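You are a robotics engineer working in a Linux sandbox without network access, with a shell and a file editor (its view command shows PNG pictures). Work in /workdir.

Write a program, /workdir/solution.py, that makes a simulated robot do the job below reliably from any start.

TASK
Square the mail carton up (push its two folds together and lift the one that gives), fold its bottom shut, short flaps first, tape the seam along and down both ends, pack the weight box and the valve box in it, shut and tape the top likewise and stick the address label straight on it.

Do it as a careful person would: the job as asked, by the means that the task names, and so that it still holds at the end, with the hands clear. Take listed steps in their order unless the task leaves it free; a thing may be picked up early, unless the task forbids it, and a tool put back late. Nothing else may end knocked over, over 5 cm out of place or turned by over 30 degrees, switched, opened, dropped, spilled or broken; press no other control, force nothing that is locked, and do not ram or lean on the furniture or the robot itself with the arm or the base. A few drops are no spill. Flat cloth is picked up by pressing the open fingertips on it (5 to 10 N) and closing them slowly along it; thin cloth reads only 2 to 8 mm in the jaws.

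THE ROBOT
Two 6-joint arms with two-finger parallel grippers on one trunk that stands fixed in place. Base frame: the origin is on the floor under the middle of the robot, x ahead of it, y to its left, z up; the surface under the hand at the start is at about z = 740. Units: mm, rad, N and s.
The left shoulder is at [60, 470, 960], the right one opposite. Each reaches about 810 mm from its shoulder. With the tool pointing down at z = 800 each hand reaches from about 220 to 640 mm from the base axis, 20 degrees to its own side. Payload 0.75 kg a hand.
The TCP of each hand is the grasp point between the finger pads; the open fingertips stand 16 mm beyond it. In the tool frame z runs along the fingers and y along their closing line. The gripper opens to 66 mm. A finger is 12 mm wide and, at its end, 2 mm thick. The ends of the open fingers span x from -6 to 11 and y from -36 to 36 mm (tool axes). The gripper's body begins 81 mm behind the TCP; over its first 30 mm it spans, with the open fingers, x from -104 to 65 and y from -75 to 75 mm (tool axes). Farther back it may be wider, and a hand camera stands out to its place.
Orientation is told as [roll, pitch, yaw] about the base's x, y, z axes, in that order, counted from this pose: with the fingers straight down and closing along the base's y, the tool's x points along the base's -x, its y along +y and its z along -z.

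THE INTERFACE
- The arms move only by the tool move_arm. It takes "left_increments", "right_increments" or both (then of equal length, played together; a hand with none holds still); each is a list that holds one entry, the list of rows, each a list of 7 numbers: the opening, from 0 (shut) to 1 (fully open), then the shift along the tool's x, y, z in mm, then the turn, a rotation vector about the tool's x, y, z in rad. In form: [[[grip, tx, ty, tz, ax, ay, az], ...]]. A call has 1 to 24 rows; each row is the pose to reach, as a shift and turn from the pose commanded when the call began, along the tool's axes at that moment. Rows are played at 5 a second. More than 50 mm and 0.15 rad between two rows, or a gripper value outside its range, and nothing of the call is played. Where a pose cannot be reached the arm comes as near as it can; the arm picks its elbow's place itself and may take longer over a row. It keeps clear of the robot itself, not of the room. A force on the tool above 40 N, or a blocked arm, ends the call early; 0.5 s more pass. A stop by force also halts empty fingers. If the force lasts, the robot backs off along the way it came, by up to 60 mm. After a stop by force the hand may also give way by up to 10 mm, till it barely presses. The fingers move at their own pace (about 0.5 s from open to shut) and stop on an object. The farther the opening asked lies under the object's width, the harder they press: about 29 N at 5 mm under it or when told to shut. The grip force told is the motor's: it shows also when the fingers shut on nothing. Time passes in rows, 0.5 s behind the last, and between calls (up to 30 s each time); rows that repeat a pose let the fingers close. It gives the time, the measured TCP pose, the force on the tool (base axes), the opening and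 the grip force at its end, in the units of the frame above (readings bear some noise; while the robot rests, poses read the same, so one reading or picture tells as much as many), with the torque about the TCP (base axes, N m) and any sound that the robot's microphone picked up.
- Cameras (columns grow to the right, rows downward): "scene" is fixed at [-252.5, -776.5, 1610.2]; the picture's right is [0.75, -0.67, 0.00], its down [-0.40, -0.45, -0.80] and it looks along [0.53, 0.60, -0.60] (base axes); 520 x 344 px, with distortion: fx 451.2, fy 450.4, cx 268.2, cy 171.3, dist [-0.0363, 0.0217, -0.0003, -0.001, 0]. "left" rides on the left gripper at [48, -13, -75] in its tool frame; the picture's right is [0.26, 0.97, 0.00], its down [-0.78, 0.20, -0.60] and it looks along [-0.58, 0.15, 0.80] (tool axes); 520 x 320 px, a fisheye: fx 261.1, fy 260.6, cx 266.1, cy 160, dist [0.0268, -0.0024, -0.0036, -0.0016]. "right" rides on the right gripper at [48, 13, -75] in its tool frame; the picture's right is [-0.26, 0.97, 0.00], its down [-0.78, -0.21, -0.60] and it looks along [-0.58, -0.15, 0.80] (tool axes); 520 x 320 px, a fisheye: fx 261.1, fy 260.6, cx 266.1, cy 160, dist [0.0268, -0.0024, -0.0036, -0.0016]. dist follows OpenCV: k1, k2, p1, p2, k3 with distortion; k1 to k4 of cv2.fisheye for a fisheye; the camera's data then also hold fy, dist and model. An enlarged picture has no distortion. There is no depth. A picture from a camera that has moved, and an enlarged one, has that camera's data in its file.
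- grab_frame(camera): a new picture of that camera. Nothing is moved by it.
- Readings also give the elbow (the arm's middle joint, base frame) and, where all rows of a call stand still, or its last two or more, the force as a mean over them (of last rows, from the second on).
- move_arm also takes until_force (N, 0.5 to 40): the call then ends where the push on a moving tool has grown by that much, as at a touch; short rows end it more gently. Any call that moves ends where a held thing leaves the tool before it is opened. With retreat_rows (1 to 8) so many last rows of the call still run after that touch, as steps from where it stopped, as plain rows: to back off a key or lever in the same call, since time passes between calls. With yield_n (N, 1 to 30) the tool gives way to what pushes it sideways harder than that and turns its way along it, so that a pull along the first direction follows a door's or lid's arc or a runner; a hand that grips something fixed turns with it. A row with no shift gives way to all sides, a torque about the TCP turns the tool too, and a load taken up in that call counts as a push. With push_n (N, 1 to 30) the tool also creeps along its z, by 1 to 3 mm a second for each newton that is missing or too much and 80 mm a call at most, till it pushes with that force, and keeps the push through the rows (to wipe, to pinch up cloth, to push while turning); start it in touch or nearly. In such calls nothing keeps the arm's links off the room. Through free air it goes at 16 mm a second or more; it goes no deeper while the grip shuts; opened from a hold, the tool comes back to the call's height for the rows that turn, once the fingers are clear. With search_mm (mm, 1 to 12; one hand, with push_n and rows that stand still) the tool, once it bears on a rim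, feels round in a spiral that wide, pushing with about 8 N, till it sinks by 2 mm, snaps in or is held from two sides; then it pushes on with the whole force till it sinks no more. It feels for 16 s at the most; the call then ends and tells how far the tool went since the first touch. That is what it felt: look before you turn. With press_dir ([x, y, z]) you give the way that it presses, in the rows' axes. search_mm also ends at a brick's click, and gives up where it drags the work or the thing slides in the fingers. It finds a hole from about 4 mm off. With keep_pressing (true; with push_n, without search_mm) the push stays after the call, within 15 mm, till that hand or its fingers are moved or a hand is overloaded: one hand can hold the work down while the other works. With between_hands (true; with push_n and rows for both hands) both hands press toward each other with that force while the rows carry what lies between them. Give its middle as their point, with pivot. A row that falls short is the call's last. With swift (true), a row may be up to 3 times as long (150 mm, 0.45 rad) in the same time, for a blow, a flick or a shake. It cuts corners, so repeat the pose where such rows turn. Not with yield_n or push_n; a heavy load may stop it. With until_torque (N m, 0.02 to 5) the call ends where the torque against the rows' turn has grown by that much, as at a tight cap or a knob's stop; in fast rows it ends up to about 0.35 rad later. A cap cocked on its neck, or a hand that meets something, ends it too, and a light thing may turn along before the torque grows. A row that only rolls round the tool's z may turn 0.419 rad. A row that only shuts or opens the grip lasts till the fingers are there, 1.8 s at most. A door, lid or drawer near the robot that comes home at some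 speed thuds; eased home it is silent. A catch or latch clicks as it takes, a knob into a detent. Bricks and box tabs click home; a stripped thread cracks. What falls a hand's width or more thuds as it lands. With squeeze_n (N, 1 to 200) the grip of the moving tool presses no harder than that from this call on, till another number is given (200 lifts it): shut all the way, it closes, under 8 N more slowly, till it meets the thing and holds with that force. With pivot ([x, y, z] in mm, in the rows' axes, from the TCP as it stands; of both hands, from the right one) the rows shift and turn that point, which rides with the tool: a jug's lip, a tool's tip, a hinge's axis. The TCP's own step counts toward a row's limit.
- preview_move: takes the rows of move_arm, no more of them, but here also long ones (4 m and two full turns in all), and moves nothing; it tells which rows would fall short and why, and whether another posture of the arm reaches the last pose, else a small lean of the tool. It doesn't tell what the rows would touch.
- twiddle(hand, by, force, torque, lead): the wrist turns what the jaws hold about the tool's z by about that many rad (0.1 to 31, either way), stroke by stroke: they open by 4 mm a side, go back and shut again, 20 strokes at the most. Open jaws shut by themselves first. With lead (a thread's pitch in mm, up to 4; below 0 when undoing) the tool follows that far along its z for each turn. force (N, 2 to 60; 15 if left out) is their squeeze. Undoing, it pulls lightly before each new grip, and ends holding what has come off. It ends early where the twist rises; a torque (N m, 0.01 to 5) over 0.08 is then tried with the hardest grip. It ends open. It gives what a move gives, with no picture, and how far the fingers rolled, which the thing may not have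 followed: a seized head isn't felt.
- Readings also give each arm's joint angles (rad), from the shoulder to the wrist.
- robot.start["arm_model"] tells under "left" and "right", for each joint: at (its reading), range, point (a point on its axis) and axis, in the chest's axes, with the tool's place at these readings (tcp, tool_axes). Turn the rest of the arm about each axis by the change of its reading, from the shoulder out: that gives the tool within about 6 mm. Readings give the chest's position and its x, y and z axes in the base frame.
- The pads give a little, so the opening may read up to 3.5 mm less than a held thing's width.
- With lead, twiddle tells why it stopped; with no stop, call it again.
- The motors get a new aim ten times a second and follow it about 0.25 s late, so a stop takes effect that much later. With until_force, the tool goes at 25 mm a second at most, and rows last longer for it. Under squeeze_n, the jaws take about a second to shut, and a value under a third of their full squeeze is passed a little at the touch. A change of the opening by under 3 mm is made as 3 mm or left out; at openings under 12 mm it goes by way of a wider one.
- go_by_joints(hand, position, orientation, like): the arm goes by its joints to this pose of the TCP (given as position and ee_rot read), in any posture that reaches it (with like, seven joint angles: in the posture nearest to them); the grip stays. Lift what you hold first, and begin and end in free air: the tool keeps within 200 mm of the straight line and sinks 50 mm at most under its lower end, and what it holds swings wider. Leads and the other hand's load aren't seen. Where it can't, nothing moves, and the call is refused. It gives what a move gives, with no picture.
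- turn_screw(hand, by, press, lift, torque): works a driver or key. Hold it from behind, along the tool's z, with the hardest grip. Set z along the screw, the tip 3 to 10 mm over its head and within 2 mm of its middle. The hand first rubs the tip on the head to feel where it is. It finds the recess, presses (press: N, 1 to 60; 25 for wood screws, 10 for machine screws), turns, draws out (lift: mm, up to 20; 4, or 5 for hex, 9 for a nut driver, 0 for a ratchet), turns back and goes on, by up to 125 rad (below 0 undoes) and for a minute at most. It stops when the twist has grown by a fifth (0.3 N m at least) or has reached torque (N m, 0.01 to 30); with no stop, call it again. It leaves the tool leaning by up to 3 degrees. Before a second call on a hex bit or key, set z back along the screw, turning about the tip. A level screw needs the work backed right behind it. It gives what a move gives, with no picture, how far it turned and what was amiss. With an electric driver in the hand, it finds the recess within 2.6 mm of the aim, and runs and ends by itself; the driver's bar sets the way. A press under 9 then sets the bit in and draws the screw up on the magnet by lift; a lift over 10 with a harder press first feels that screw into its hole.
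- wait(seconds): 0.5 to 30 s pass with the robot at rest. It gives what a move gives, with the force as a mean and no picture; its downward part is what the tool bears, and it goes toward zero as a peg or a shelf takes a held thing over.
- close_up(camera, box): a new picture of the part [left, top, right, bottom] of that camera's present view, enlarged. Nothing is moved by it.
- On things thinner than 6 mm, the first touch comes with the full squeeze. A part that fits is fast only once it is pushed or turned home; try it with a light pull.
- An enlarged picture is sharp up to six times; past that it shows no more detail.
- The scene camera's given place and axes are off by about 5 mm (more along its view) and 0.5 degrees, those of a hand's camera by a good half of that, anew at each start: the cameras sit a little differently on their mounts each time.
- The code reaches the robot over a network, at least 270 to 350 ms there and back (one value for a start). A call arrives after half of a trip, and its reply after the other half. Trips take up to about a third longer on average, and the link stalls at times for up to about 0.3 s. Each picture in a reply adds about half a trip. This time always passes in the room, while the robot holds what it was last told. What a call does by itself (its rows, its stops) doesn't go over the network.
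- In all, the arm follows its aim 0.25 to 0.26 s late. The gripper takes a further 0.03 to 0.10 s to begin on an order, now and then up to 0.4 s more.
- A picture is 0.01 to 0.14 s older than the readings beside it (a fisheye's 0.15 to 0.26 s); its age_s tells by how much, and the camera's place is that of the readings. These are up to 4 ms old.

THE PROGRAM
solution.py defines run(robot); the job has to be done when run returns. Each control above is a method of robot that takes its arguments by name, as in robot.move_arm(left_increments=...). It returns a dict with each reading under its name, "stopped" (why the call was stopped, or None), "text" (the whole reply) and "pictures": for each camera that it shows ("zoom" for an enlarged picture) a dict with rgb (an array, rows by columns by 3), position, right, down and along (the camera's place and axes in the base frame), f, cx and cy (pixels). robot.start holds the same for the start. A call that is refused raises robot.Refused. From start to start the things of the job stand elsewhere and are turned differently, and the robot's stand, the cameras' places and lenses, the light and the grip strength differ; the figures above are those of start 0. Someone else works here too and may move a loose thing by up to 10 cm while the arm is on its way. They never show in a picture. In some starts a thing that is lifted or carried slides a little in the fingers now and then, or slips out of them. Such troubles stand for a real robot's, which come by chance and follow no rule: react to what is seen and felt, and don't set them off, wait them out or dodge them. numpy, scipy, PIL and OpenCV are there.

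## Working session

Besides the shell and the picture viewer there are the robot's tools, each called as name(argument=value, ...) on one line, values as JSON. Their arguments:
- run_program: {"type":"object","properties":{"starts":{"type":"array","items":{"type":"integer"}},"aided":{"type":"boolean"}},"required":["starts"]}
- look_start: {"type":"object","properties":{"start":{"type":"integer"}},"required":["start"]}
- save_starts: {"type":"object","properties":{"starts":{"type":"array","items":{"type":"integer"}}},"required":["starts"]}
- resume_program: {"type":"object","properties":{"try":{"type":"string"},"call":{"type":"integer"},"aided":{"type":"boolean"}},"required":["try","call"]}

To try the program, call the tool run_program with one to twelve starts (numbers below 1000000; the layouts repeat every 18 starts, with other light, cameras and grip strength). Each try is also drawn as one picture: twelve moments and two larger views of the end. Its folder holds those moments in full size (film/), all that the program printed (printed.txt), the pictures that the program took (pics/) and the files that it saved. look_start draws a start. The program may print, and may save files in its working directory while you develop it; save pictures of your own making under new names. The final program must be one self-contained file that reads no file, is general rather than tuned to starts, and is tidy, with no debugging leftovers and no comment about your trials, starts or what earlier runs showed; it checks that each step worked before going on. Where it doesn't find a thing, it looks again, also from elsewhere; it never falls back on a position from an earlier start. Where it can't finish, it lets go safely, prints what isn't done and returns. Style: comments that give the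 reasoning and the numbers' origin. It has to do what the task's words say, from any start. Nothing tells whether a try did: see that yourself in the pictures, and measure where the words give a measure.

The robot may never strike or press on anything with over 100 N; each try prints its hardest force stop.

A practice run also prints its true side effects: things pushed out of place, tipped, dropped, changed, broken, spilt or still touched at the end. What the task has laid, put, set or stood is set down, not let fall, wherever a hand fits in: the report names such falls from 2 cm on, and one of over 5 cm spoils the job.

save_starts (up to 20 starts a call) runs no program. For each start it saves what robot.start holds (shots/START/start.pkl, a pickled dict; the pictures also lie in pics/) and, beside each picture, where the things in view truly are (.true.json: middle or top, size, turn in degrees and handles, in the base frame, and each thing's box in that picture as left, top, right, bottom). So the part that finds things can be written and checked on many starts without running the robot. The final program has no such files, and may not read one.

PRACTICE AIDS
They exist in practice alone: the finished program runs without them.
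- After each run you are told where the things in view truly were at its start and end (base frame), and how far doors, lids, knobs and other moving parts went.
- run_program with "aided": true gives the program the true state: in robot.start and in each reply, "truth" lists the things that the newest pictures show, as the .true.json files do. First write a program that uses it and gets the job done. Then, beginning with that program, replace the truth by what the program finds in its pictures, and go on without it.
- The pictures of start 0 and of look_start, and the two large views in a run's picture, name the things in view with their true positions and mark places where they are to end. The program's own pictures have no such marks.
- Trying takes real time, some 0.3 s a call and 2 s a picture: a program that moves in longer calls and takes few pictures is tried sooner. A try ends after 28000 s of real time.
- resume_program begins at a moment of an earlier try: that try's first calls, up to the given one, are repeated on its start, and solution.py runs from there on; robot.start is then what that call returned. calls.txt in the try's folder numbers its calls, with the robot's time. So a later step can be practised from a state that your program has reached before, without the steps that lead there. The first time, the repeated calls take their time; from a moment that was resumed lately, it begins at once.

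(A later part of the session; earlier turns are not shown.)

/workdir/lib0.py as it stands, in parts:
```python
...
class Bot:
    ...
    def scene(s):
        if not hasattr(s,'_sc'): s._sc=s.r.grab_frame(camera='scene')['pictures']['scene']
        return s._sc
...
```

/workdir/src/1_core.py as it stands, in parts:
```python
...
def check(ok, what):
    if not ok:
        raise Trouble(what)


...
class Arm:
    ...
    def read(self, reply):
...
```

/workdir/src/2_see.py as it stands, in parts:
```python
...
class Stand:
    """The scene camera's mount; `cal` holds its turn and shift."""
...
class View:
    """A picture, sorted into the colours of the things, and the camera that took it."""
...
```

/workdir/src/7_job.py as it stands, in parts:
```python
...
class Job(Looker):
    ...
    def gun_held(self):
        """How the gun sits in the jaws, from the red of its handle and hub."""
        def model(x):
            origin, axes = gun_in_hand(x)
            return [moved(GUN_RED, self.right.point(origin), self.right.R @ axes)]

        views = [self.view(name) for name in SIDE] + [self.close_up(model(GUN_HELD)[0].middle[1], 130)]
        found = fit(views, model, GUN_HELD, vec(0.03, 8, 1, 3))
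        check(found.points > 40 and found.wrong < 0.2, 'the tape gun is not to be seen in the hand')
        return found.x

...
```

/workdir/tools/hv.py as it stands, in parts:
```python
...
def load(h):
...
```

View /tmp/m.png

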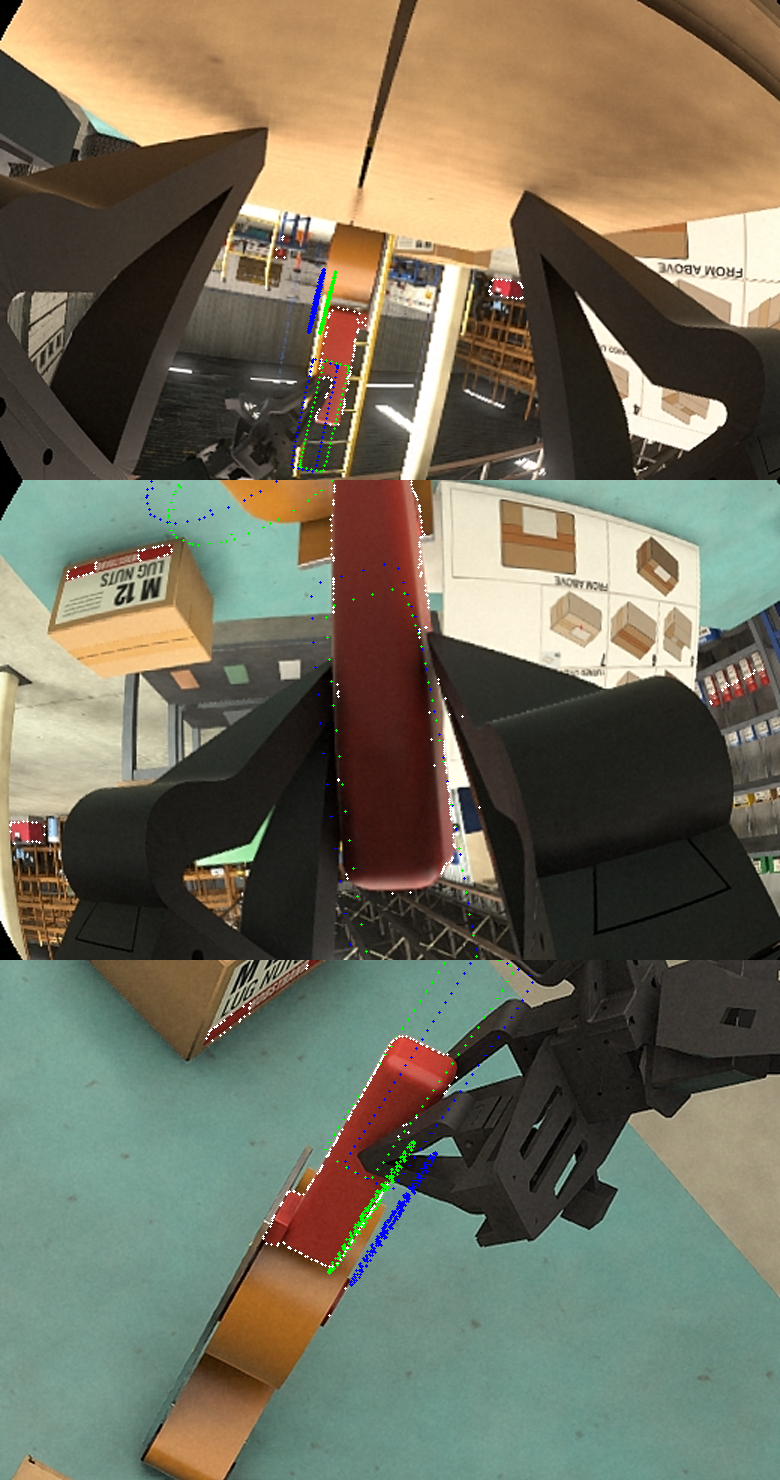

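```bash
cd /workdir && python3 - <<'E'
import pickle,numpy as np
np.set_printoptions(precision=2,suppress=True,linewidth=200)
out=pickle.load(open('/tmp/hv5.pkl','rb'))
for o in sorted(out,key=lambda o:-o[7][1])[:8]: print(' ',o[0],o[1],o[3],o[4],round(o[5],2),o[6],o[7],(o[2] or '')[:40])
X=np.array([o[6] for o in out]); print(X.mean(0),X.std(0),X.min(0),X.max(0))
E
sed -n 1,364p src/7_job.py
```

```text
  193 089_start85 [ 55.86 -17.89  14.59] 124 0.38 [  0.94 -52.26 -18.79   7.51] [0.01 1.96 0.15 0.45] @ TROUBLE the tape gun is not to be seen
  209 090_start78 [ -2.59  -6.96 -10.89] 259 0.0 [  0.91 -62.22 -17.21  -0.26] [0.01 0.65 0.11 0.46] @ tape lies True
  237 097_start110 [-3.02 -0.75  7.85] 150 0.0 [  0.93 -53.98 -15.45  -4.45] [0.01 0.59 0.09 0.64] @ tape lies False
  236 097_start110 [-2.1  -0.63  8.47] 160 0.0 [  0.93 -52.74 -15.79  -4.64] [0.01 0.58 0.09 0.6 ] @ tape lies True
  144 088_start66 [-0.72 -3.24 -0.54] 139 0.0 [  0.93 -51.57 -17.09  -5.11] [0.01 0.56 0.17 0.53] @ tape lies True
  116 086_start56 [-2.63 -3.59  3.6 ] 199 0.0 [  0.92 -51.08 -16.    -0.55] [0.01 0.54 0.12 0.4 ] @ tape lies True
  194 089_start85 [-1.42  3.11  6.19] 157 0.0 [  0.96 -51.5  -17.58  -2.9 ] [0.01 0.54 0.16 0.33] @ tape lies True
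  128 087_start59 [-8.15  0.76  2.73] 193 0.0 [  0.92 -59.59 -16.66   0.73] [0.01 0.54 0.12 0.43] @ tape lies True
[  0.92 -51.58 -16.94  -3.2 ] [0.03 2.35 0.72 2.28] [  0.86 -62.22 -18.79  -8.17] [  1.   -46.45 -15.07   7.51]

# ---------------------------------------------------------------------------- the job

# Only along a narrow band does the left arm reach the flaps and the right one the far end wall.
BAND = vec(405, -205, np.radians(27))
HANDY = vec(400, -207, np.radians(22))        # where both wrists have the most play with the carton between them
STATIONS = [vec(x, y, np.radians(yaw)) for x, y, yaw in product(range(370, 451, 10), range(-235, -140, 7),
                                                                range(16, 35, 3))]
LABEL_PLACES = (-42, 42)      # the middles of the two flaps, across the carton
TRIES = 5         # of each step
SQUEEZE = 14      # N on a box, which is light card


def apart(a, b):
    return np.linalg.norm(a[:2] - b[:2]) + 200 * abs(a[2] - b[2])


def only(path, *legs):
    return {leg: path[leg] for leg in legs}


class Job(Looker):
    def __init__(self, robot):
        super().__init__(robot)
        self.home = None          # where the tape gun was first taken from
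        self.packed = []
        self.passes = {BOTTOM_UP: 0, UPRIGHT: 0}      # of the tape gun, over each seam
        self.skew = 0             # how far the left hand is turned on the label

    def follow(self, path, *legs, **options):
        for leg in legs:
            self.move(path[leg], **options)

    def arrived(self, within, what, *names):
        for name in names or SIDE:
            check(np.linalg.norm(self.arms[name].p - self.arms[name].aim.p) < within, what)

    def rest(self, *names):
        for name in names or SIDE:
            self.travel(name, REST[name], 0 if name in self.loads else 1)

    def close_in(self, name, plan, *hands):
        """Takes hands to the 'near' leg of the path plan(x), and gives that path as seen from there."""
        path = plan(self.x[name])
        self.approach(path)
        self.glance(name, *hands)
        self.follow(path, 'near')
        self.settle(*hands)
        path = plan(self.glance(name, *hands))
        self.mark(*hands)
        return path

    def let_go(self, name):
        del self.loads[name]
        self.arms[name].tip = TIP

    def lies_free(self, body, *but):
        """The room round a thing put down as `body`; it may not reach over the table's edge."""
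        points = cloud(body)
        return min(self.clearance(points, self.obstacles(*but)), on_plan(self.table, points).min() + AMPLE)

    # ------------------------------------------------------------------------ the boxes

    def take_box(self, name, hand_name, plan):
        """Takes a box by the first legs of the path plan(x), and gives that path."""
        arm, path = self.arms[hand_name], self.close_in(name, plan, hand_name)
        self.follow(path, 'near', 'grip', step=6)
        self.arrived(9, f'a finger landed on the {name}', hand_name)
        self.move({hand_name: arm.aim._replace(grip=0)}, hold=6, squeeze_n=SQUEEZE)
        self.loads[hand_name] = Load(name, (cloud(self.things.pop(name)) - arm.p) @ arm.R, arm.aim)
        self.follow(path, 'lift', step=6)
        self.holds(name, hand_name)
        return path

    def holds(self, name, hand_name):
        check(-7 < self.arms[hand_name].gap - BOXES[name][1][1] < 6, f'the {name} is not in the hand')

    def set_down(self, name, hand_name, path):
        self.holds(name, hand_name)
        self.follow(path, 'down', step=4)
        self.trail = {}
        self.let_go(hand_name)
        self.move({hand_name: self.arms[hand_name].aim._replace(grip=1)}, hold=2)
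        self.follow(path, 'off')

    def route(self, name, places, cost):
        """The best way for the left hand to take a box to one of the places: plan(x), goal and room."""
        x, obstacles = self.x[name], self.obstacles(name)
        costs = {(*p[:2], x[2] + shortest(p[2] - x[2])): cost(p)
                 for p in places if self.lies_free(box(name, p), name) > 12}
        goals = [vec(*p) for p in sorted(costs, key=costs.get)[:24]]

        def way(grasp, floor=-np.inf):
            room = self.judge([only(carrying(name, x, x, grasp), 'above', 'grip')], obstacles, floor)
            aim = box_aim(name, x, grasp._replace(lean=0), TABLE, 0)
            load = (cloud(box(name, x)) - aim.p) @ aim.R
            # A box that is held off its middle hangs down, so it can only be drawn along the table.
            ways = product(goals, (0, -40, 50, 100, 150), (10, 55, 100) if abs(grasp.shift) < 20 else (10,))
            return best(ways, lambda w, low: self.judge([carrying(name, x, w[0], grasp, *w[1:])], obstacles, low, load),
                        lambda w: costs[tuple(w[0])] + abs(w[1]) / 60 + w[2] / 12, floor, min(room, 12))

        grasps = [Grasp(*g) for g in product((0, 15, -15, 30, -30, 45, -45), (0.15, 0.4, -0.15, -0.4), (0, np.pi),
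                                             (0, 0.25, -0.25, 0.45, -0.45))]
        grasp, room = best(grasps, lambda grasp, floor: way(grasp, floor)[1],
                           lambda g: 0.1 * abs(g.shift) + 5 * abs(g.pitch - 0.15) + 16 * abs(g.lean), ample=12)
        goal, back, up = way(grasp)[0]
        return partial(carrying, name, goal=goal, grasp=grasp, back=back, up=up), goal, room

    def carry(self, name, plan, goal, room):
        check(room > -9, f'there is no way to take the {name}')
        path = self.take_box(name, 'left', plan)
        self.follow(path, 'carry', step=14, twist=0.08)
        self.set_down(name, 'left', path)
        self.place(name, goal)

    def clear_boxes(self):
        """The boxes lie where the left hand has to work, so they are put beyond the feeder."""
        left = max(self.x['label'][1] + 110, 200)
        places = [vec(x, left + y, yaw) for x, y, yaw in product((270, 300, 365, 430, 490), range(20, 250, 45),
                                                                 (0, np.pi / 2))]

        def cost(name, p):
            """The first box goes farthest, which leaves the way open for the second."""
            body = box(name, p)
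            tight = max(AMPLE - self.lies_free(body, name), 55 - distance(cloud(body), self.obstacles(name)), 0)
            return (abs(p[0] - 340) + p[1] * (3 - 2 * len(waiting))) / 40 + tight / 3

        for name in BOXES if self.tries else ():
            self.look(name, 'left')
        while waiting := [name for name in BOXES if self.x[name][1] < left]:
            routes = {name: self.route(name, places, partial(cost, name)) for name in waiting}
            name = max(waiting, key=lambda name: min(routes[name][2], 8) - self.x[name][0] / 100)
            self.carry(name, *routes[name])

    def pack(self, name):
        if not (self.tries and self.lies_inside(name)):
            self.put_inside(name)
            check(self.lies_inside(name), f'the {name} is not in the carton')
        self.things.pop(name, None)
        self.packed.append(name)

    def put_inside(self, name):
        """The left hand cannot reach down into the carton, so it hands each box on by way of the table."""
        carton = Place(self.x['carton'], UPRIGHT)
        base = TABLE + CARD + sum(BOXES[other][1][2] for other in self.packed)

        def plan(x):
            return packing(name, x, carton, base)

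        def room(x, floor=-np.inf):
            # With its elbow bent by less than 0.7, the arm may be too weak to lift the weight box.
            q = self.right.joints(plan(x)['grip']['right'][0])
            value = -99 if q is None else 60 * (q[2] - CRANK - 0.75)
            return min(value, self.judge([only(plan(x), 'above', 'grip', 'lift')], self.obstacles(name), floor))

        self.rest('right')
        if room(self.look(name, 'left')) < 8:
            places = [vec(x, y, yaw) for x, y, yaw in product(range(270, 400, 15), range(0, 100, 15), (0, 0.5, 1))]
            self.carry(name, *self.route(name, places, lambda p: -min(room(p, 0), self.lies_free(box(name, p), name))))
        self.rest('left')
        carton = Place(self.look('carton', 'right', stay=('left',)), UPRIGHT)
        path = self.take_box(name, 'right', plan)
        self.follow(path, 'carry', step=12)
        self.holds(name, 'right')
        self.settle('right')
        self.glance('carton', *SIDE)
        self.follow(path, 'lower', step=12)
        self.settle('right')
        self.set_down(name, 'right', path)

    # ------------------------------------------------------------------------ moving the carton

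    def work(self, stage, x):
        """The paths that a stage of the job takes with the carton at x."""
        carton = Place(x, UPRIGHT if 'top' in stage else BOTTOM_UP)
        paths = [turning(x, x, (int('top' in stage),) * 2)]
        if 'short' in stage:
            paths += [folding_short(carton)] + [spreading(carton)] * ('top' in stage)
        if 'seal' in stage:
            paths += [taping(carton), folding_long(carton, -30 if 'top' in stage else -3)]
        return paths

    def landing(self, goal, height):
        """The carton's pose once it stands at the goal; if it was turned, its upper flaps are yet unfolded."""
        return np.r_[goal, 0, self.x['carton'][4:] if height == self.height else np.zeros(3)]

    def station(self, stage, plan):
        """Where the stage has the most room, together with the path plan(goal) that leads there."""
        obstacles, height = self.obstacles('carton', 'tape gun'), UPRIGHT if 'top' in stage else BOTTOM_UP

        def room(goal, floor):
            ends, path = np.array([Place(goal, 0).at(0, y, 0) for y in (-LONG, LONG)]), plan(goal)
            value = on_plan(self.table, ends).min() - 10
            if value > floor:
                value = min(value, self.judge(self.work(stage, goal) + [only(path, 'turn', 'off')], obstacles, floor))
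            if value > floor:
                value = min(value, self.clearance(swept(path, standing(self.landing(goal, height), height)), obstacles))
            return value

        return best(STATIONS, room, lambda goal: apart(goal, BAND) / 30)

    def handle(self, plan, goal, height):
        """Moves the carton between both hands along the path plan(x), to stand at the goal."""
        path, end = plan(self.x['carton']), self.landing(goal, height)
        room = self.room_for([path], swept(path, standing(end, height)))
        if room(self.things['tape gun'], -np.inf) < min(6, self.judge([path], None)):
            self.take_gun()
            self.lay_gun(self.gun_place(room))
        path = self.close_in('carton', plan, *SIDE)
        self.follow(path, 'near', 'press', step=5)
        for leg, step in (('lift', 8), ('turn', 16), ('down', 6)):
            spare = np.linalg.norm(self.left.p - self.right.p) - np.linalg.norm(self.left.aim.p - self.right.aim.p)
            check(-10 < spare < 19, 'the carton is not between the hands')
            self.follow(path, leg, step=step)
        self.trail = {}
        self.height = height
        self.place('carton', end)
        self.follow(path, 'off', step=10)

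    def within_reach(self):
        """Looks at the standing carton and, if the wrists cannot square up to it, slides it round."""
        x, upright = self.look('carton', *SIDE), int(self.height == UPRIGHT)
        plan = partial(turning, turned=(upright, upright))

        def room(skew, floor=-np.inf):
            return self.judge([plan(x, HANDY, skew=skew)], None, floor)

        skew, free = best(np.arange(-8, 9) * 0.1, room, lambda skew: 20 * abs(skew), ample=10)
        if room(0) < min(3, free - 3):
            plan = partial(plan, skew=skew)
            goal = self.station('top' if upright else 'bottom', partial(plan, x))[0]
            self.handle(partial(plan, goal=goal), goal, self.height)
            x = self.look('carton', *SIDE)
        return x

    def bring(self, stage):
        """Looks at the carton and, if the stage is short of room there, shifts it to a better place."""
        x = self.within_reach()
        room = self.judge(self.work(stage, x), self.obstacles('carton', 'tape gun'))
        if room < 10:
            turned = (int(self.height == UPRIGHT),) * 2
            goal, better = self.station(stage, lambda goal: turning(x, goal, turned))
            if better > room + 4:
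                self.handle(lambda x: turning(x, goal, turned), goal, self.height)
                x = self.look('carton', *SIDE)
        return Place(x, self.height)

    def squaring_room(self, x, shift, lean, obstacles, floor):
        """The room to square the carton up at x and to take it between the hands afterwards."""
        after = vec(*Place(x, 0).at(0, -shift, 0)[:2], x[2], np.pi / 2)
        paths = [squaring(x, shift, lean), only(standing_up(after, after), 'above', 'near', 'lift')]
        room = min(self.clearance(cloud(solid(lying(pose), x[2])), obstacles) for pose in (x, after))
        return min(room, self.judge(paths, obstacles, floor)) if room > floor else room

    def lay_out(self):
        """The flat carton slips under the fingertips that drag it, so that may take a few strokes."""
        if self.tries:
            self.look('carton', *SIDE)
        if self.x['carton'][3] < 0.7:     # else it is too far open to be pressed flat
            check(any(self.drag(self.x['carton']) for _ in range(3)), 'the carton did not slide along')

    def drag(self, x):
        """Drags the carton at x, if need be, and tells whether both hands then have room at its folds."""
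        fixed, bulk = self.obstacles('carton', 'tape gun'), self.things['tape gun']

        def room(option, floor, obstacles=fixed):
            goal, shift, lean, near = option
            ends = np.array([Place(goal, 0).at(0, y, 0) for y in (140, -310)])
            value = min(on_plan(self.table, ends).min() - 30, self.squaring_room(goal, shift, lean, obstacles, floor))
            if goal is not x and value > floor:
                passing = self.clearance(cloud(solid(flat((x + goal) / 2), (x + goal)[2] / 2)), obstacles)
                value = min(value, passing + 6, self.judge([dragging(x, goal, near)], obstacles, floor - 10) + 10)
            if obstacles is fixed and value > max(floor, 10):     # the gun can be set aside, at a price
                value = min(value, max(10, room(option, 10, bulk)))
            return value

        goals = [vec(*p, x[3]) for p in product(range(350, 460, 25), range(-200, 0, 22), np.arange(-1, 4) * 0.12)]
        options = [*product([x], (20, 60, 100), (0.3, 0.4), [0]), *product(goals, (20, 60), (0.3, 0.4), (0, 70, 105))]
        option, free = best(options, room, lambda o: (o[0] is not x) * 5 + o[3] / 100 + 20 * o[2] + apart(o[0], x) / 60)
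        goal, shift, lean, near = option
        if room(option, 0, bulk) < min(8, free - 2):
            self.take_gun()
            self.lay_gun(self.gun_place(lambda bulk, floor: room(option, floor, bulk)))
        if goal is x:
            return True
        path = self.close_in('carton', lambda x: dragging(x, goal, near), *SIDE)
        self.trail = {}
        self.follow(path, 'near', 'press', 'drag', step=8, twist=0.03)
        self.place('carton', goal)
        self.follow(path, 'off')
        return self.squaring_room(self.look('carton', *SIDE), shift, lean, self.obstacles('carton'), 0) > 3

    def span_error(self, angle):
        """How much farther apart the fingertips are than the folds of a carton opened by that angle."""
        tips = [self.arms[name].point(FOLD_TIPS[name]) for name in SIDE]
        return np.linalg.norm(tips[0] - tips[1]) - np.hypot(237 + 167 * np.cos(angle), 167 * np.sin(angle))

    def square_up(self):
        if self.tries:
            self.lay_out()
        x, obstacles = self.x['carton'], self.obstacles('carton')
        if x[3] > 1.48:
            return

        def room(option, floor):      # overbent to 135 degrees, it leans far out towards the feeder
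            bent = lying(np.r_[Place(x, 0).at(0, -option[0], 0)[:2], x[2], np.radians(135)])
            return min(self.squaring_room(x, *option, obstacles, floor), self.clearance(cloud(bent), obstacles) + 8)

        option = best(product(range(0, 121, 20), (0.3, 0.4, 0.5)), room, lambda o: abs(o[0] - 20) / 40 + 20 * o[1])[0]
        self.follow(self.close_in('carton', lambda x: squaring(x, *option), *SIDE), 'near', 'back up', step=4)
        x = self.x['carton']
        # The fold is only 7 mm high. Where the right fingertip passes over it, it tries again lower.
        for lower in np.arange(0, 7, 2) + (0, -2, 1, -3, 2)[self.tries]:
            path = squaring(x, *option, lower)
            self.follow(path, 'low', step=5)
            self.settle('right', within=1)
            self.follow(path, 'press', step=4)
            if self.span_error(x[3]) > -8:
                break
        for leg, angle in (('lift', 30), ('half', 60), ('open', 90)):
            try:
                self.follow(path, leg, step=7)
            except Trouble:       # the left arm's own friction can add up to a stop, so the leg's end is tried again
                self.move({name: aims[-1] for name, aims in path[leg].items()}, step=4)
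            check(abs(self.span_error(max(np.radians(angle), x[3]))) < 8 + angle / 9, 'the fold did not give')
        check(self.right.p[2] > self.right.aim.p[2] + 3, 'the fingertip has slipped off the fold')
        self.trail = {}
        self.place('carton', (*Place(x, 0).at(0, -option[0], 0)[:2], x[2], np.pi / 2))
        self.follow(path, 'pin', step=3)
        self.follow(path, 'leave')
        self.rest('left')
        self.follow(path, 'over', step=10)
        for _ in range(2):        # the creases creep: held this long, they spring back by 44 degrees
            self.wait(24)
        self.follow(path, 'back', 'off', step=10)
        check(self.look('carton', *SIDE)[3] > 1.45, 'the carton did not stay square')

    def stand_up(self):
        x = self.look('carton', *SIDE) if self.tries else self.x['carton']

        @lru_cache
        def goal(grasp):
            return self.station('bottom short', lambda goal: standing_up(x, goal, *grasp))[0]

        def room(grasp, floor):
            return self.judge([standing_up(x, goal(grasp), *grasp)], None, floor)

        grasp = best(product((0, 0.2), (0, -0.1, 0.1)), room, lambda g: 5 * g[0] + 50 * abs(g[1]), ample=7)[0]
        self.handle(lambda x: standing_up(x, goal(grasp), *grasp), goal(grasp), BOTTOM_UP)

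    def turn_over(self):
        x = self.within_reach()
        goal, room = self.station('top short and seal', lambda goal: turning(x, goal, (0, 1)))
        if room < 10:
            goal = self.station('top short', lambda goal: turning(x, goal, (0, 1)))[0]
        self.handle(lambda x: turning(x, goal, (0, 1)), goal, UPRIGHT)

    # ------------------------------------------------------------------------ the flaps

    def fold(self, path, what):
        self.approach(path)
        self.glance('carton', *SIDE)
        self.follow(path, 'near')
        self.settle(*SIDE)
```

```bash
cd /workdir && python3 - <<'E'
p='src/7_job.py'; s=open(p).read()
old="""        check(found.points > 40 and found.wrong < 0.2, 'the tape gun is not to be seen in the hand')
"""
new="""        # The handle's end tells to 0.5 mm how deep it sits, unless it has slid too far to be found.
        check(found.points > 40 and found.sigma[1] < 1.2, 'the tape gun has slid in the hand')
"""
assert old in s; open(p,'w').write(s.replace(old,new))
E
cat src/6_look.py; sed -n 560,730p src/7_job.py
```

```text
# ---------------------------------------------------------------------------- the looking

# Postures to survey the table from. Two of each arm look along its own side. The others are spread
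# so that their pictures of the flat carton fix the arm's offsets to about 1.5 mm at the fingertips.
SURVEY = {
    'left': [(-0.08, -0.03, 1.66, -0.6, 1.52, -1.55), (-0.67, 0.19, 1.37, -0.51, 1.26, -2.08),
             (-0.96, 0.65, 1.15, -0.33, 0.49, -1.96), (-1.3, 0.66, 0.83, 0.32, 1.83, -1.08),
             (-1.46, 0.78, 1.06, 0.94, 1.06, 0.06), (-1.16, -0.15, 2.29, 0.59, 0.54, -0.83),
             (-0.51, 0.43, 1.68, -0.98, 1.27, -0.19), (-0.82, 0.79, 0.95, -0.75, 1.56, 1.01),
             (-0.78, 0.22, 2.02, -1.25, 0.48, 1.38)],
    'right': [(-0.55, -0.79, 2.49, 0.64, 0.98, -2.17), (0.4, 0.35, 1.75, 0.75, 1.72, -1.4),
              (1.18, 0.47, 1.37, -0.57, 1.35, -0.66), (1.39, -0.2, 2.41, -1.25, 0.89, -1.99),
              (0.78, 0.4, 1.54, -0.43, 1.66, 1.2), (-0.11, 0.12, 2.0, 0.2, 1.52, -0.02),
              (-0.52, -0.52, 2.38, 1.01, 1.27, 0.62), (-0.07, -0.1, 1.74, 0.59, 1.6, 1.42),
              (-0.61, 0.22, 1.33, 0.49, 1.95, 0.99)]}
ANYWHERE = vec(50, 50, 0.3)       # spread of a pose that the pictures alone are to settle
SEEN = {'carton': flat, 'weight box': partial(box_seen, 'weight box'), 'valve box': partial(box_seen, 'valve box'),
        'label': label, 'tape gun': gun}


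class Looker(Planner):
    """Finds the things and keeps their poses in self.x."""

    def __init__(self, robot):
        super().__init__(robot)
        self.stand = Stand()
        self.first = {name: View(picture, self.arms.get(name, self.stand))
                      for name, picture in robot.start['pictures'].items()}
        self.x = {}
        self.views = []           # those of the last look
        self.height = None        # of the carton's middle, once it stands
        self.gun_side = 1         # the side that the tape gun lies on
        self.tries = 0            # how often the present step has failed

    def view(self, camera):
        picture = self.take(self.robot.grab_frame(camera=camera))['pictures'][camera]
        return View(picture, self.arms.get(camera, self.stand))

    def close_up(self, point, radius):
        uv = self.first['scene'].pixels(point + radius * np.vstack([EYE, -EYE]))[0]
        size = vec(*self.first['scene'].hue.shape[1::-1])
        box = np.r_[np.clip(uv.min(0) - 12, 0, size - 60), np.clip(uv.max(0) + 12, 60, size)]
        return View(self.robot.close_up(camera='scene', box=[int(v) for v in box])['pictures']['zoom'], self.stand)

    def model(self, name):
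        if name == 'carton':
            return partial(standing, height=self.height) if self.height else lying
        return partial(gun, side=self.gun_side) if name == 'tape gun' else SEEN[name]

    def place(self, name, x):
        self.x[name] = x = vec(*x)
        if name == 'carton':
            self.things[name] = solid(self.model(name)(x), x[2])
        elif name == 'tape gun':
            self.things[name] = gun(x, GUN_BULK, self.gun_side)
        else:
            self.things[name] = box(name, x) if name in BOXES else feeder(x)

    def survey(self):
        for name in SIDE:
            self.swing(name, [REST[name]], 1)
        views = [self.view('scene')]
        for name, postures in SURVEY.items():
            for q in postures:
                self.swing(name, [vec(*q) + (0.06 * self.tries, 0, 0, 0, 0, 0)], 1)
                views.append(self.view(name))
            self.swing(name, [REST[name]], 1)
        self.calibrate(views + [self.view('scene')])

    def calibrate(self, views):
        """Fits the offsets of arms and cameras together with the things, and maps the table."""
        change = np.linalg.norm(cv2.GaussianBlur(views[0].hue - views[-1].hue, (0, 0), 1.5), axis=2)
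        check(cv2.erode(np.uint8(change > 0.15), np.ones((3, 3))).sum() < 600, 'something moved during the survey')
        x = {}

        def together(start, gates):
            def model(v):
                self.left.cal, self.right.cal, self.stand.cal = np.split(v[:36], (15, 30))
                return [SEEN[name](pose) for name, pose in zip(x, v[36:].reshape(-1, 3))]

            poses = np.concatenate(list(x.values()))
            spread = np.r_[Arm.SPREAD, Arm.SPREAD, Stand.SPREAD, np.tile(ANYWHERE, len(x))]
            found = fit(views, model, np.r_[np.zeros(36), poses], spread, np.r_[start, poses], gates)
            x.update(zip(list(x), found.x[36:].reshape(-1, 3)))
            check(found.points > 1500 and found.wrong < 0.06, 'the pictures of the table disagree')
            return found.x[:36]

        self.left.cal, self.right.cal, self.stand.cal = np.split(np.zeros(36), (15, 30))
        x['carton'] = search(views, flat, np.arange(-0.8, 1, 0.08), around(vec(420, -100), 300))
        offsets = together(np.zeros(36), (40, 30, 24, 16, 10, 6, 4, 3, 3))
        beside = (depth(footprint(flat(x['carton']), PLAN[0, 0], PLAN.shape[:2])) < -15) & (PLAN[..., 0] < 720)
        left = PLAN[..., 1] > x['carton'][1]
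        half_turn = np.arange(-1.5, 1.6, 0.1)
        for name in ('weight box', 'valve box', 'label', 'tape gun'):
            start = search(views, SEEN[name], half_turn, beside & (~left if name == 'tape gun' else left))
            found = find(views, SEEN[name], [start], ANYWHERE)
            check(sure(found), f'the {name} is not to be seen')
            x[name] = found.x
        together(offsets, (6, 4, 3, 3))
        for name, pose in x.items():
            self.place(name, np.r_[pose, 0.035] if name == 'carton' else pose)
        # The table is where two views show it or a known thing lies; behind that stands the easel.
        known = np.any([footprint(body, PLAN[0, 0], PLAN.shape[:2]) for body in self.things.values()], 0)
        seen = np.uint8((votes(views, 'table', TABLE) >= 2) | known)
        seen = filled(cv2.morphologyEx(seen, cv2.MORPH_CLOSE, np.ones((9, 9)), borderValue=0))
        self.table = depth(seen)
        self.tall = -depth(~seen & (PLAN[..., 0] > 560))

    def outlook(self, name, point, away, bearing=None):
        """Brings a hand's camera to look down at a point from `away` mm; each new try, from elsewhere."""
        arm, lens = self.arms[name], self.first[name]
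        bearing = np.arctan2(*(point - arm.shoulder)[1::-1]) if bearing is None else bearing
        obstacles = self.obstacles(other=name)

        def aim(option):
            R = rz(bearing + option[0]) @ ry(-option[1]) @ DOWN
            return Aim(point - R @ (lens.origin + away * lens.axes[:, 2]), R, 1)

        wanted = 0.5 * np.sin(2.1 * self.tries)
        option, room = best(product(np.arange(-5, 6) * 0.25, (-0.15, 0, 0.15, 0.3, 0.45, 0.6)),
                            lambda option, floor: self.rehearse(name, [aim(option)], obstacles, None, floor)[0],
                            lambda option: 4 * abs(option[0] - wanted) + 6 * abs(option[1]))
        if room > 5:
            self.travel(name, aim(option))

    def locate(self, name, hands, guesses=(), wider=0):
        """Fits a thing, about where it was, to new pictures from the hands and the scene camera."""
        x = self.x[name]
        point, radius = bounds(self.model(name)(x))
        self.views = [self.view(hand_name) for hand_name in hands] + [self.close_up(point, radius + 60 + wider)]
        spread = np.r_[ANYWHERE, (0.06, 0.1, 0.4, 0.4) if self.height else (0.4,)][:len(x)]
        found = find(self.views, self.model(name), [x, *guesses], spread, wider)
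        if name == 'tape gun':    # if it has slipped from the hand, it may lie on either side
            other = find(self.views, partial(gun, side=-self.gun_side), [x], spread, wider)
            if sure(other) and merit(other) > 1.15 * merit(found):
                self.gun_side, found = -self.gun_side, other
        return found

    def look(self, name, *hands, stay=()):
        """Finds a thing anew, from outlooks of some hands and from where others `stay`.

        If it is not there, they look farther afield, and then closely at the likeliest place.
        """
        for wider in (0, 250, 0):
            x = self.x[name]
            point, radius = bounds(self.model(name)(x))
            for hand_name in hands:
                self.outlook(hand_name, point, 200 + max(radius, 0.6 * wider))
            # Card springs back by more or less than expected, so several angles are tried.
            guesses = {3: [], 4: [np.r_[x[:3], a] for a in (0.035, 0.5, 1, 1.5)],
                       7: [np.r_[x[:5], a, a] for a in (-0.4, 0, 0.9, 1.55)]}[len(x)]
            found = self.locate(name, hands + stay, guesses, wider)
            if sure(found) or wider and found.points > 20 and found.wrong < 0.12:
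                self.place(name, found.x)
                if not wider:
                    return self.x[name]
        raise Trouble(f'the {name} is not to be seen')

    def glance(self, name, *hands):
        """A last look from where the hands are, since someone may have moved the thing.

        Such pictures may show little of it, so they count as far as they are sure: against 1.5 mm
        and 1 degree for what was known before.
        """
        x, found = self.x[name], self.locate(name, hands)
        change = found.x - x
        check(found.points > 25 and found.wrong < 0.4, f'the {name} is not to be seen')
        if (np.abs(change) - 3 * found.sigma > np.r_[10, 10, 0.1, [np.inf] * (len(x) - 3)]).any():
            self.place(name, found.x)
            raise Trouble(f'the {name} has moved')
        self.place(name, x + change / (1 + (found.sigma / np.r_[1.5, 1.5, [0.017] * (len(x) - 2)]) ** 2))
        return self.x[name]

    def lies_inside(self, name):
        """Whether a box's colour shows in the open carton. Its top covers 0.12 or more of the places tested."""
        carton = Place(self.x['carton'], TABLE + 60)
        self.outlook('right', carton.p, 300)
        view = self.view('right')
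        places = np.array([carton.at(x, y, 0) for x, y in product(range(-70, 71, 10), range(-90, 91, 10))])
        return view.sample(view.mask[BOXES[name][0]], places).mean() > 0.04

    def tape_lies(self):
        """Whether the strip is unbroken along the seam and for 50 mm down each end wall."""
        carton = Place(self.x['carton'], self.height)
        for name, side in SIDE.items():
            self.outlook(name, carton.at(0, side * END, FACE), 240, self.x['carton'][2] - side * np.pi / 2)
        carton = Place(self.look('carton', stay=tuple(SIDE)), self.height)
        seam = [carton.at(0, y, FACE) for y in np.arange(8 - END, END - 8)]
        walls = [tape_shade(view, [carton.at(0, side * END, FACE - z) for z in range(8, 53)], carton)
                 for view, side in zip(self.views, SIDE.values())]
        # On a wall, the other strip may leave but 4 mm of a gap to be seen.
        return (unbroken(np.fmin(*(tape_shade(view, seam, carton) for view in self.views[:2])), 8)
                and all(unbroken(shade, 2) for shade in walls))


def tape_shade(view, line, carton):
    """By how much the log ratio of blue to green on a line differs from that of the card beside it.

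    Tape gives -0.16 or less. Where a hand hides the card, there is no number.
    """
    def ratio(*across):
        points = np.vstack([line + x * carton.R[:, 0] for x in across])
        blue, light = (view.sample(view.hue[..., k], points).reshape(len(across), -1) for k in (1, 2))
        return np.where((blue < -0.15) | (light > 0.53), blue, np.nan).mean(0)

    return ratio(-14, -7, 0, 7, 14) - np.fmax(ratio(-44, -39, -34), ratio(34, 39, 44))


def unbroken(shade, gap):
    """Whether a line is mostly in view and has no pale stretch of `gap` mm."""
    seen = shade[np.isfinite(shade)]
    if len(seen) < 0.6 * len(shade):
        return False
    pale = seen > np.minimum(-0.08, 0.6 * median_filter(seen, 15))
    return np.convolve(pale, np.ones(gap)).max() < gap


    # ------------------------------------------------------------------------ the label

    def label_room(self, carton, across, skew, floor):
        return self.judge([labelling(carton, across, skew)], self.obstacles('carton'), floor)

    def take_label(self, carton):
        """Peels the label off with the hand turned so that it also reaches one of the flaps."""
        self.rest('right')
        x = self.look('label', 'left')

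        def room(option, floor):
            return min(self.judge([peeling(x, option[1])], self.obstacles('label'), floor),
                       self.label_room(carton, *option, floor))

        self.skew = best(product(LABEL_PLACES, np.arange(-6, 7) * 0.1), room, lambda o: 15 * abs(o[1]))[0][1]
        path = peeling(x, self.skew, PINCH + (0, -3, 2, -5, 4)[self.tries])
        self.approach(path)
        self.glance('label', 'left')
        self.follow(path, 'near', step=15)
        self.settle('left')
        self.mark('left')
        self.follow(path, 'grip', step=5, hold=3)
        self.move({'left': self.left.aim._replace(grip=0)}, hold=4, squeeze_n=200)
        self.follow(path, 'peel', step=8)
        self.arrived(8, "the fingers have caught the feeder's lip", 'left')
        self.trail = {}
        self.loads['left'] = Load('label', cloud(label_held(vec(self.skew, 0, 0, 0.25, 0.25))), self.left.aim)
        self.follow(path, 'lift', step=8)

    def label_in_hand(self):
        """The hand's skew on the label and its shift along and across it, as the right camera sees them."""
        self.outlook('right', self.left.point(), 260)
        self.glance('carton', 'right')
        views = [self.views[0], self.close_up(self.left.point(), 120)]
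        found = max((fit(views, lambda x: [moved(label_held(x), self.left.p, self.left.R)],
                         vec(self.skew + turned, 0, 0, 0.25, 0.25), vec(0.3, 8, 8, 0.25, 0.25))
                     for turned in (0, -0.4, 0.4)), key=lambda f: f.points)
        if found.points < 50:
            with suppress(Trouble):       # if it is still on the feeder, the pinch has missed
                self.glance('label')
                self.let_go('left')
            raise Trouble('the label is not to be seen in the hand')
        return found.x[:3]

    def stick_label(self):
        if 'left' in self.loads:
            carton = Place(self.look('carton', 'right', stay=('left',)), UPRIGHT)
        else:
            carton = Place(self.within_reach(), UPRIGHT)
            self.take_label(carton)
        across = best(LABEL_PLACES, lambda across, floor: self.label_room(carton, across, self.skew, floor))[0]
        self.approach(labelling(carton, across, self.skew), 'left')
        self.settle('left')
        path = labelling(carton, across, *self.label_in_hand())
        self.follow(path, 'above', 'lay', step=5)
        self.approach(path, 'right')
        self.follow(path, 'press', step=10)
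        self.follow(path, 'half', step=6)
        self.follow(path, 'open', hold=2)
        self.let_go('left')
        self.follow(path, 'out', 'dab', step=7)
        self.follow(path, 'off')

    def check_label(self):
        x = self.look('carton', *SIDE)
        guesses = [vec(*Place(x, 0).at(across, 0, 0)[:2], x[2] + np.pi / 2) for across in LABEL_PLACES]
        found = find(self.views, partial(label, z=UPRIGHT + FACE + 2), guesses, ANYWHERE)
        check(sure(found) and np.linalg.norm(found.x[:2] - x[:2]) < 65, 'the label is not on the carton')
        check(abs(shortest(found.x[2] - guesses[0][2])) < 0.1, 'the label is askew')

    # ------------------------------------------------------------------------ the whole

    def steps(self):
        return [('find the things', self.survey),
                ('put the boxes aside', self.clear_boxes),
                ('lay the carton out', self.lay_out),
                ('square the carton up', self.square_up),
                ('stand it on end', self.stand_up),
                ('fold the short bottom flaps', partial(self.fold_short, 'bottom')),
                ('shut and tape the bottom', partial(self.seal, 'bottom')),
                ('turn it upright', self.turn_over),
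                ('spread the top flaps', self.spread),
                *[('pack the ' + name, partial(self.pack, name)) for name in BOXES],
                ('fold the short top flaps', partial(self.fold_short, 'top')),
                ('shut and tape the top', partial(self.seal, 'top')),
                ('stick the label on', self.stick_label),
                ('put the tape gun back', self.return_gun),
                ('see that the label sits straight', self.check_label),
                ('take the hands away', self.rest)]

    def back_out(self, name):
        """Takes a hand back along its fingers, and up, until it is clear."""
        arm = self.arms[name]
        aims = [Aim(arm.p + far * unit(up * UP - arm.R[:, 2]), arm.R, arm.grip)
                for far, up in product((10, 50, 110, 190), (0.4, 1.5))]
        obstacles, load = self.obstacles(), self.loads[name].points if name in self.loads else None
        aim, room = best(aims, lambda aim, floor: self.rehearse(name, [aim], obstacles, load, floor)[0],
                         lambda aim: np.linalg.norm(aim.p - arm.p) / 30)
        self.move({name: aim}, step=12)

    def put_back(self, name):
        """Lays what a hand holds where it was taken from."""
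        load = self.loads[name]
        if load.name == 'tape gun':
            return self.lay_gun(self.x['tape gun'])
        self.travel(name, load.taken._replace(p=load.taken.p + 60 * UP))
        self.move({name: load.taken}, step=5)
        self.let_go(name)
        self.move({name: load.taken._replace(grip=0.4 if load.name == 'label' else 1)}, hold=2)
        self.back_out(name)

    def notice_slips(self):
        """What the jaws no longer hold lies below the hand."""
        for name, load in list(self.loads.items()):
            arm = self.arms[name]
            if arm.gap < {'label': -1, 'tape gun': 15}.get(load.name, 42):
                self.place(load.name, np.r_[arm.point(load.points.mean(0))[:2], self.x[load.name][2]])
                self.trail = {}
                self.let_go(name)

    def recover(self, keep):
        """Puts down what is held, except the thing to `keep`, and brings both hands to rest.

        Each part of that is tried even if the one before fails.
        """
        going_on = suppress(Exception)
        self.notice_slips()
        with going_on:
            self.retrace()
        for name in ('right', 'left'):
            if name in self.loads and self.arms[name].grip > 0:
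                self.let_go(name)
            with going_on:
                self.back_out(name)
        self.notice_slips()
        for name in [name for name, load in self.loads.items() if load.name != keep]:
            with going_on:
                self.put_back(name)
        self.notice_slips()
        for name in set(self.x) - {*self.packed, *(load.name for load in self.loads.values())}:
            self.place(name, self.x[name])
        with going_on:
            self.rest()

    def attempt(self, step):
        """Whether the step succeeded in one of its tries."""
        for self.tries in range(TRIES):
            try:
                check(all(load.name == 'label' for load in self.loads.values()), 'a hand is not free')
                step()
                return True
            except Exception as trouble:      # whatever it is, the hands must not be left where they are
                print(f'Trouble: {trouble}.')
                self.recover(keep='label' if self.tries < TRIES - 1 else None)
        return False


def run(robot):
    job = Job(robot)
    steps = job.steps()
    for done, (_, step) in enumerate(steps):
        if not job.attempt(step):
            print('Not done:', ', '.join(name for name, _ in steps[done:]) + '.')
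            return
```

```bash
cd /workdir && ls runs/098_start130 runs/098_start130/pics | head -50; head -60 runs/098_start130/log.txt | cut -c1-220
```

```text
runs/098_start130:
calls.txt
film
film.png
log.txt
marks.pkl
pics
printed.txt
solution.py
truth.json
views.pkl

runs/098_start130/pics:
000_left.json
000_left.png
000_right.json
000_right.png
000_scene.json
000_scene.png
004_scene.json
004_scene.png
007_left.json
007_left.png
009_left.json
009_left.png
012_left.json
012_left.png
015_left.json
015_left.png
017_left.json
017_left.png
020_left.json
020_left.png
023_left.json
023_left.png
026_left.json
026_left.png
028_left.json
028_left.png
033_right.json
033_right.png
035_right.json
035_right.png
038_right.json
038_right.png
041_right.json
041_right.png
046_right.json
046_right.png
048_right.json
===== 0 find the things cpu 0
1 2 attempt:709 l[330 420 1045] e[-1 -1 -5] F[7 -2 4] g66.0 | C[490, -65, 742] y0 t0 bb0 bt0 fb0 ft0 lb0 lt0 lw2
2 6 attempt:709 r[332 -557 1044] e[3 2 -6] F[8 -2 2] g66.0 | C[490, -65, 742] y0 t0 bb0
3 6 grab:scene attempt:709
4 12 attempt:709 l[400 330 1076] e[-1 1 -2] F[-8 1 -3] g66.0
5 12 grab:left attempt:709
6 15 attempt:709 l[378 101 1079] e[1 1 -2] F[-8 6 -4] g66.0 | C[490, -65, 742] y0 t0 bb0 fb0 ft0 lb0 lt0 lw2
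7 15 grab:left attempt:709
8 18 attempt:709 l[420 -95 963] e[-1 4 -5] F[-8 11 0] g66.0 | C[490, -65, 742] y0 t0 bb0 bt0 fb0 ft0 lb0 lt0 lw2
9 18 grab:left attempt:709
10 24 attempt:709 l[251 9 988] e[1 -2 -9] F[0 2 -2] g66.0 | C[490, -65, 742] y0 t0 bb0 fb0 ft0 lb0 lt0 lw2
11 24 grab:left attempt:709 | C[490, -65, 742] y0 t0 bb0 fb0 ft0 lb0 lt0 lw2 rb-0
12 29 attempt:709 l[269 -120 923] e[1 0 -3] F[0 -3 3] g66.0 | C[490, -65, 742] y0 t0 bb0 bt0 fb0 ft0 lb0 lt0 lw2 rb-0
13 29 grab:left attempt:709
14 34 attempt:709 l[260 154 935] e[1 -3 -4] F[3 -8 0] g66.0 | C[490, -65, 742] y0 t0 bb0 fb0 ft0 lb0 lt0 lw2 rb-0
15 34 grab:left attempt:709 | C[490, -65, 742] y0 t0 bb0 fb0 ft0 lb0 lt0 lw2
16 38 attempt:709 l[362 120 928] e[1 0 -4] F[-8 4 0] g66.0
17 38 grab:left attempt:709
18 44 attempt:709 l[323 -8 929] e[2 1 -4] F[-10 11 -2] g66.0 | C[490, -65, 742] y0 t0 bb0 bt0 fb0 ft0 lb0 lt0 lw2
19 44 grab:left attempt:709
20 49 attempt:709 l[341 71 917] e[1 1 -3] F[6 -5 -3] g66.0
21 49 grab:left attempt:709
22 54 attempt:709 l[332 423 1049] e[1 2 -1] F[0 0 -5] g66.0 | C[490, -65, 742] y0 t0 bb0
23 57 attempt:709 r[299 -501 1024] e[0 0 -5] F[4 -2 3] g66.0
24 57 grab:right attempt:709 | C[490, -65, 742] y0 t0 bb0 rb-0
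25 62 attempt:709 r[302 -221 956] e[0 0 -4] F[-8 -4 0] g66.0 | C[490, -65, 742] y0 t0 bb0 bt0 fb0 ft0 lb0 lt0 lw2 rb-0
26 62 grab:right attempt:709 | C[490, -65, 742] y0 t0 bb0 bt0 fb0 ft0 lb0 lt0 lw2
27 66 attempt:709 r[342 -68 950] e[3 1 -1] F[-1 -6 0] g66.0
28 66 grab:right attempt:709
29 72 attempt:709 r[261 -190 967] e[0 0 -5] F[2 8 -2] g66.0
30 72 grab:right attempt:709
31 78 attempt:709 r[348 -237 963] e[0 -1 -4] F[-4 -7 -2] g66.0
32 83 attempt:709 r[381 -268 939] e[0 1 -3] F[-7 -7 -1] g66.0
33 83 grab:right attempt:709
34 87 attempt:709 r[321 -458 915] e[0 1 -7] F[8 0 -1] g66.0 | C[490, -65, 742] y0 t0 bb0 bt0 fb0
35 87 grab:right attempt:709 | C[490, -65, 742] y0 t0 bb0 bt0 fb0 rb-0 rt-0
36 92 attempt:709 r[330 -439 1044] e[1 -1 -6] F[6 -3 2] g66.0 | C[490, -65, 742] y0 t0 bb0 bt0 rb-0 rt-0
37 92 grab:right attempt:709 | C[490, -65, 742] y0 t0 bb0 bt0
38 96 attempt:709 r[379 -382 1075] e[0 -1 -4] F[-7 0 -4] g66.0
39 96 grab:right attempt:709
40 99 attempt:709 r[398 -603 1074] e[-2 -2 -7] F[-8 6 -5] g66.0 | C[490, -65, 742] y0 t0
41 99 grab:right attempt:709
42 104 attempt:709 r[331 -561 1045] e[1 -1 -6] F[8 -2 4] g66.0 | C[490, -65, 742] y0 t0 bb0 rb-0
43 104 grab:scene attempt:709
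@ cal
@ TROUBLE something moved during the survey ['survey:-148', 'calibrate:-143', 'check:-1609'] 
44 106 recover:693/back_out:658 r[331 -560 1048] e[1 0 -7] F[-6 3 -5] g66.0
45 107 recover:693/back_out:658 l[332 426 1058] e[0 2 -2] F[1 -1 -5] g66.0
46 108 recover:702/rest:40 l[330 422 1049] e[-1 1 -1] F[8 -1 4] g66.0
47 109 recover:702/rest:40 r[330 -560 1044] e[1 0 -6] F[7 -4 4] g66.0
48 110 attempt:709 l[329 421 1048] e[-1 1 -2] F[8 0 3] g66.0
49 111 attempt:709 r[330 -560 1044] e[1 0 -6] F[8 -4 4] g66.0
50 111 grab:scene attempt:709
51 116 attempt:709 l[410 351 1077] e[1 0 -2] F[-8 0 -5] g66.0
52 116 grab:left attempt:709
53 120 attempt:709 l[400 121 1078] e[1 1 -3] F[-8 6 -4] g66.0 | C[490, -65, 742] y0 t0 bb0 fb0 ft0 lb0 lt0 lw2 rb-0
54 120 grab:left attempt:709
55 122 attempt:709 l[453 -77 966] e[-2 -1 -2] F[-8 11 0] g66.0 | C[490, -65, 742] y0 t0 bb0 bt0 fb0 ft0 lb0 lt0 lw2 rb-0 rt-0
56 122 grab:left attempt:709
57 129 attempt:709 l[277 21 994] e[-1 -1 -4] F[-4 16 -4] g66.0 | C[490, -65, 742] y0 t0 bb0 fb0 ft0 lb0 lt0 lw2 rb-0
```

```bash
cd /workdir && ls runs/098_start130/pics | grep scene.png; cat > tools/chg.py <<'E'
import sys,glob,json,numpy as np,cv2
exec(''.join(open(f).read() for f in sorted(glob.glob('/workdir/src/[1-7]_*.py'))))
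def V(p):
    j=json.load(open(p[:-4]+'.json')); j['rgb']=cv2.imread(p)[...,::-1]
    for k in ('position','right','down','along'): j.setdefault(k,[1,0,0])
    for k in ('f','cx','cy'): j.setdefault(k,1)
    v=View(j,Stand()); v.rgb=j['rgb']; return v
def chg(a,b):
    c=np.linalg.norm(cv2.GaussianBlur(a.hue-b.hue,(0,0),1.5),axis=2); return cv2.erode(np.uint8(c>.15),np.ones((3,3)))
if __name__=='__main__':
  if len(sys.argv)>1:
    P=sorted(glob.glob(f'/workdir/runs/{sys.argv[1]}/pics/*scene.png'))[1:]; rows=[]
    for a,b in zip(P[::2],P[1::2]):
        a,b=V(a),V(b); m=chg(a,b); print(m.sum()); o=b.rgb.copy(); o[m>0]=(255,0,255); rows.append(np.hstack([a.rgb,b.rgb,o]))
    cv2.imwrite('/tmp/m.png',np.vstack(rows)[...,::-1])
  else:
    out=[]
    for d in sorted(glob.glob('/workdir/runs/09[3-9]*')+glob.glob('/workdir/runs/1*')):
        P=sorted(glob.glob(d+'/pics/*scene.png'))[1:]
        if len(P)>1: out.append((int(chg(V(P[0]),V(P[1])).sum()),d.split('/')[-1]))
    print(sorted(out)[::-1])
E
python3 tools/chg.py 098_start130; python3 tools/chg.py
```

```text
000_scene.png
004_scene.png
059_scene.png
067_scene.png
116_scene.png
123_scene.png
169_scene.png
789
706
167
[(789, '098_start130'), (520, '097_start109'), (515, '098_start126'), (273, '098_start120'), (95, '094_start95'), (84, '098_start124'), (55, '093_start91'), (39, '095_start97'), (39, '093_start95'), (35, '098_start123'), (28, '097_start115'), (25, '095_start100'), (24, '095_start99'), (20, '095_start106'), (11, '093_start86'), (3, '098_start128'), (3, '097_start112'), (2, '097_start119'), (2, '095_start108'), (2, '094_start86'), (1, '097_start111'), (1, '094_start83'), (1, '093_start90'), (0, '098_start136'), (0, '098_start132'), (0, '098_start127'), (0, '098_start125'), (0, '098_start122'), (0, '098_start117'),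 (0, '097_start118'), (0, '097_start117'), (0, '097_start116'), (0, '097_start114'), (0, '097_start113'), (0, '097_start110'), (0, '097_start102'), (0, '096_start102'), (0, '095_start98'), (0, '095_start121'), (0, '095_start107'), (0, '095_start105'), (0, '095_start104'), (0, '095_start102'), (0, '095_start101'), (0, '094_start89'), (0, '094_start87'), (0, '094_start84'), (0, '093_start96'), (0, '093_start94'), (0, '093_start93'), (0, '093_start92'), (0, '093_start89'), (0, '093_start87'), (0, '093_start84'), (0, '093_start83')]
```

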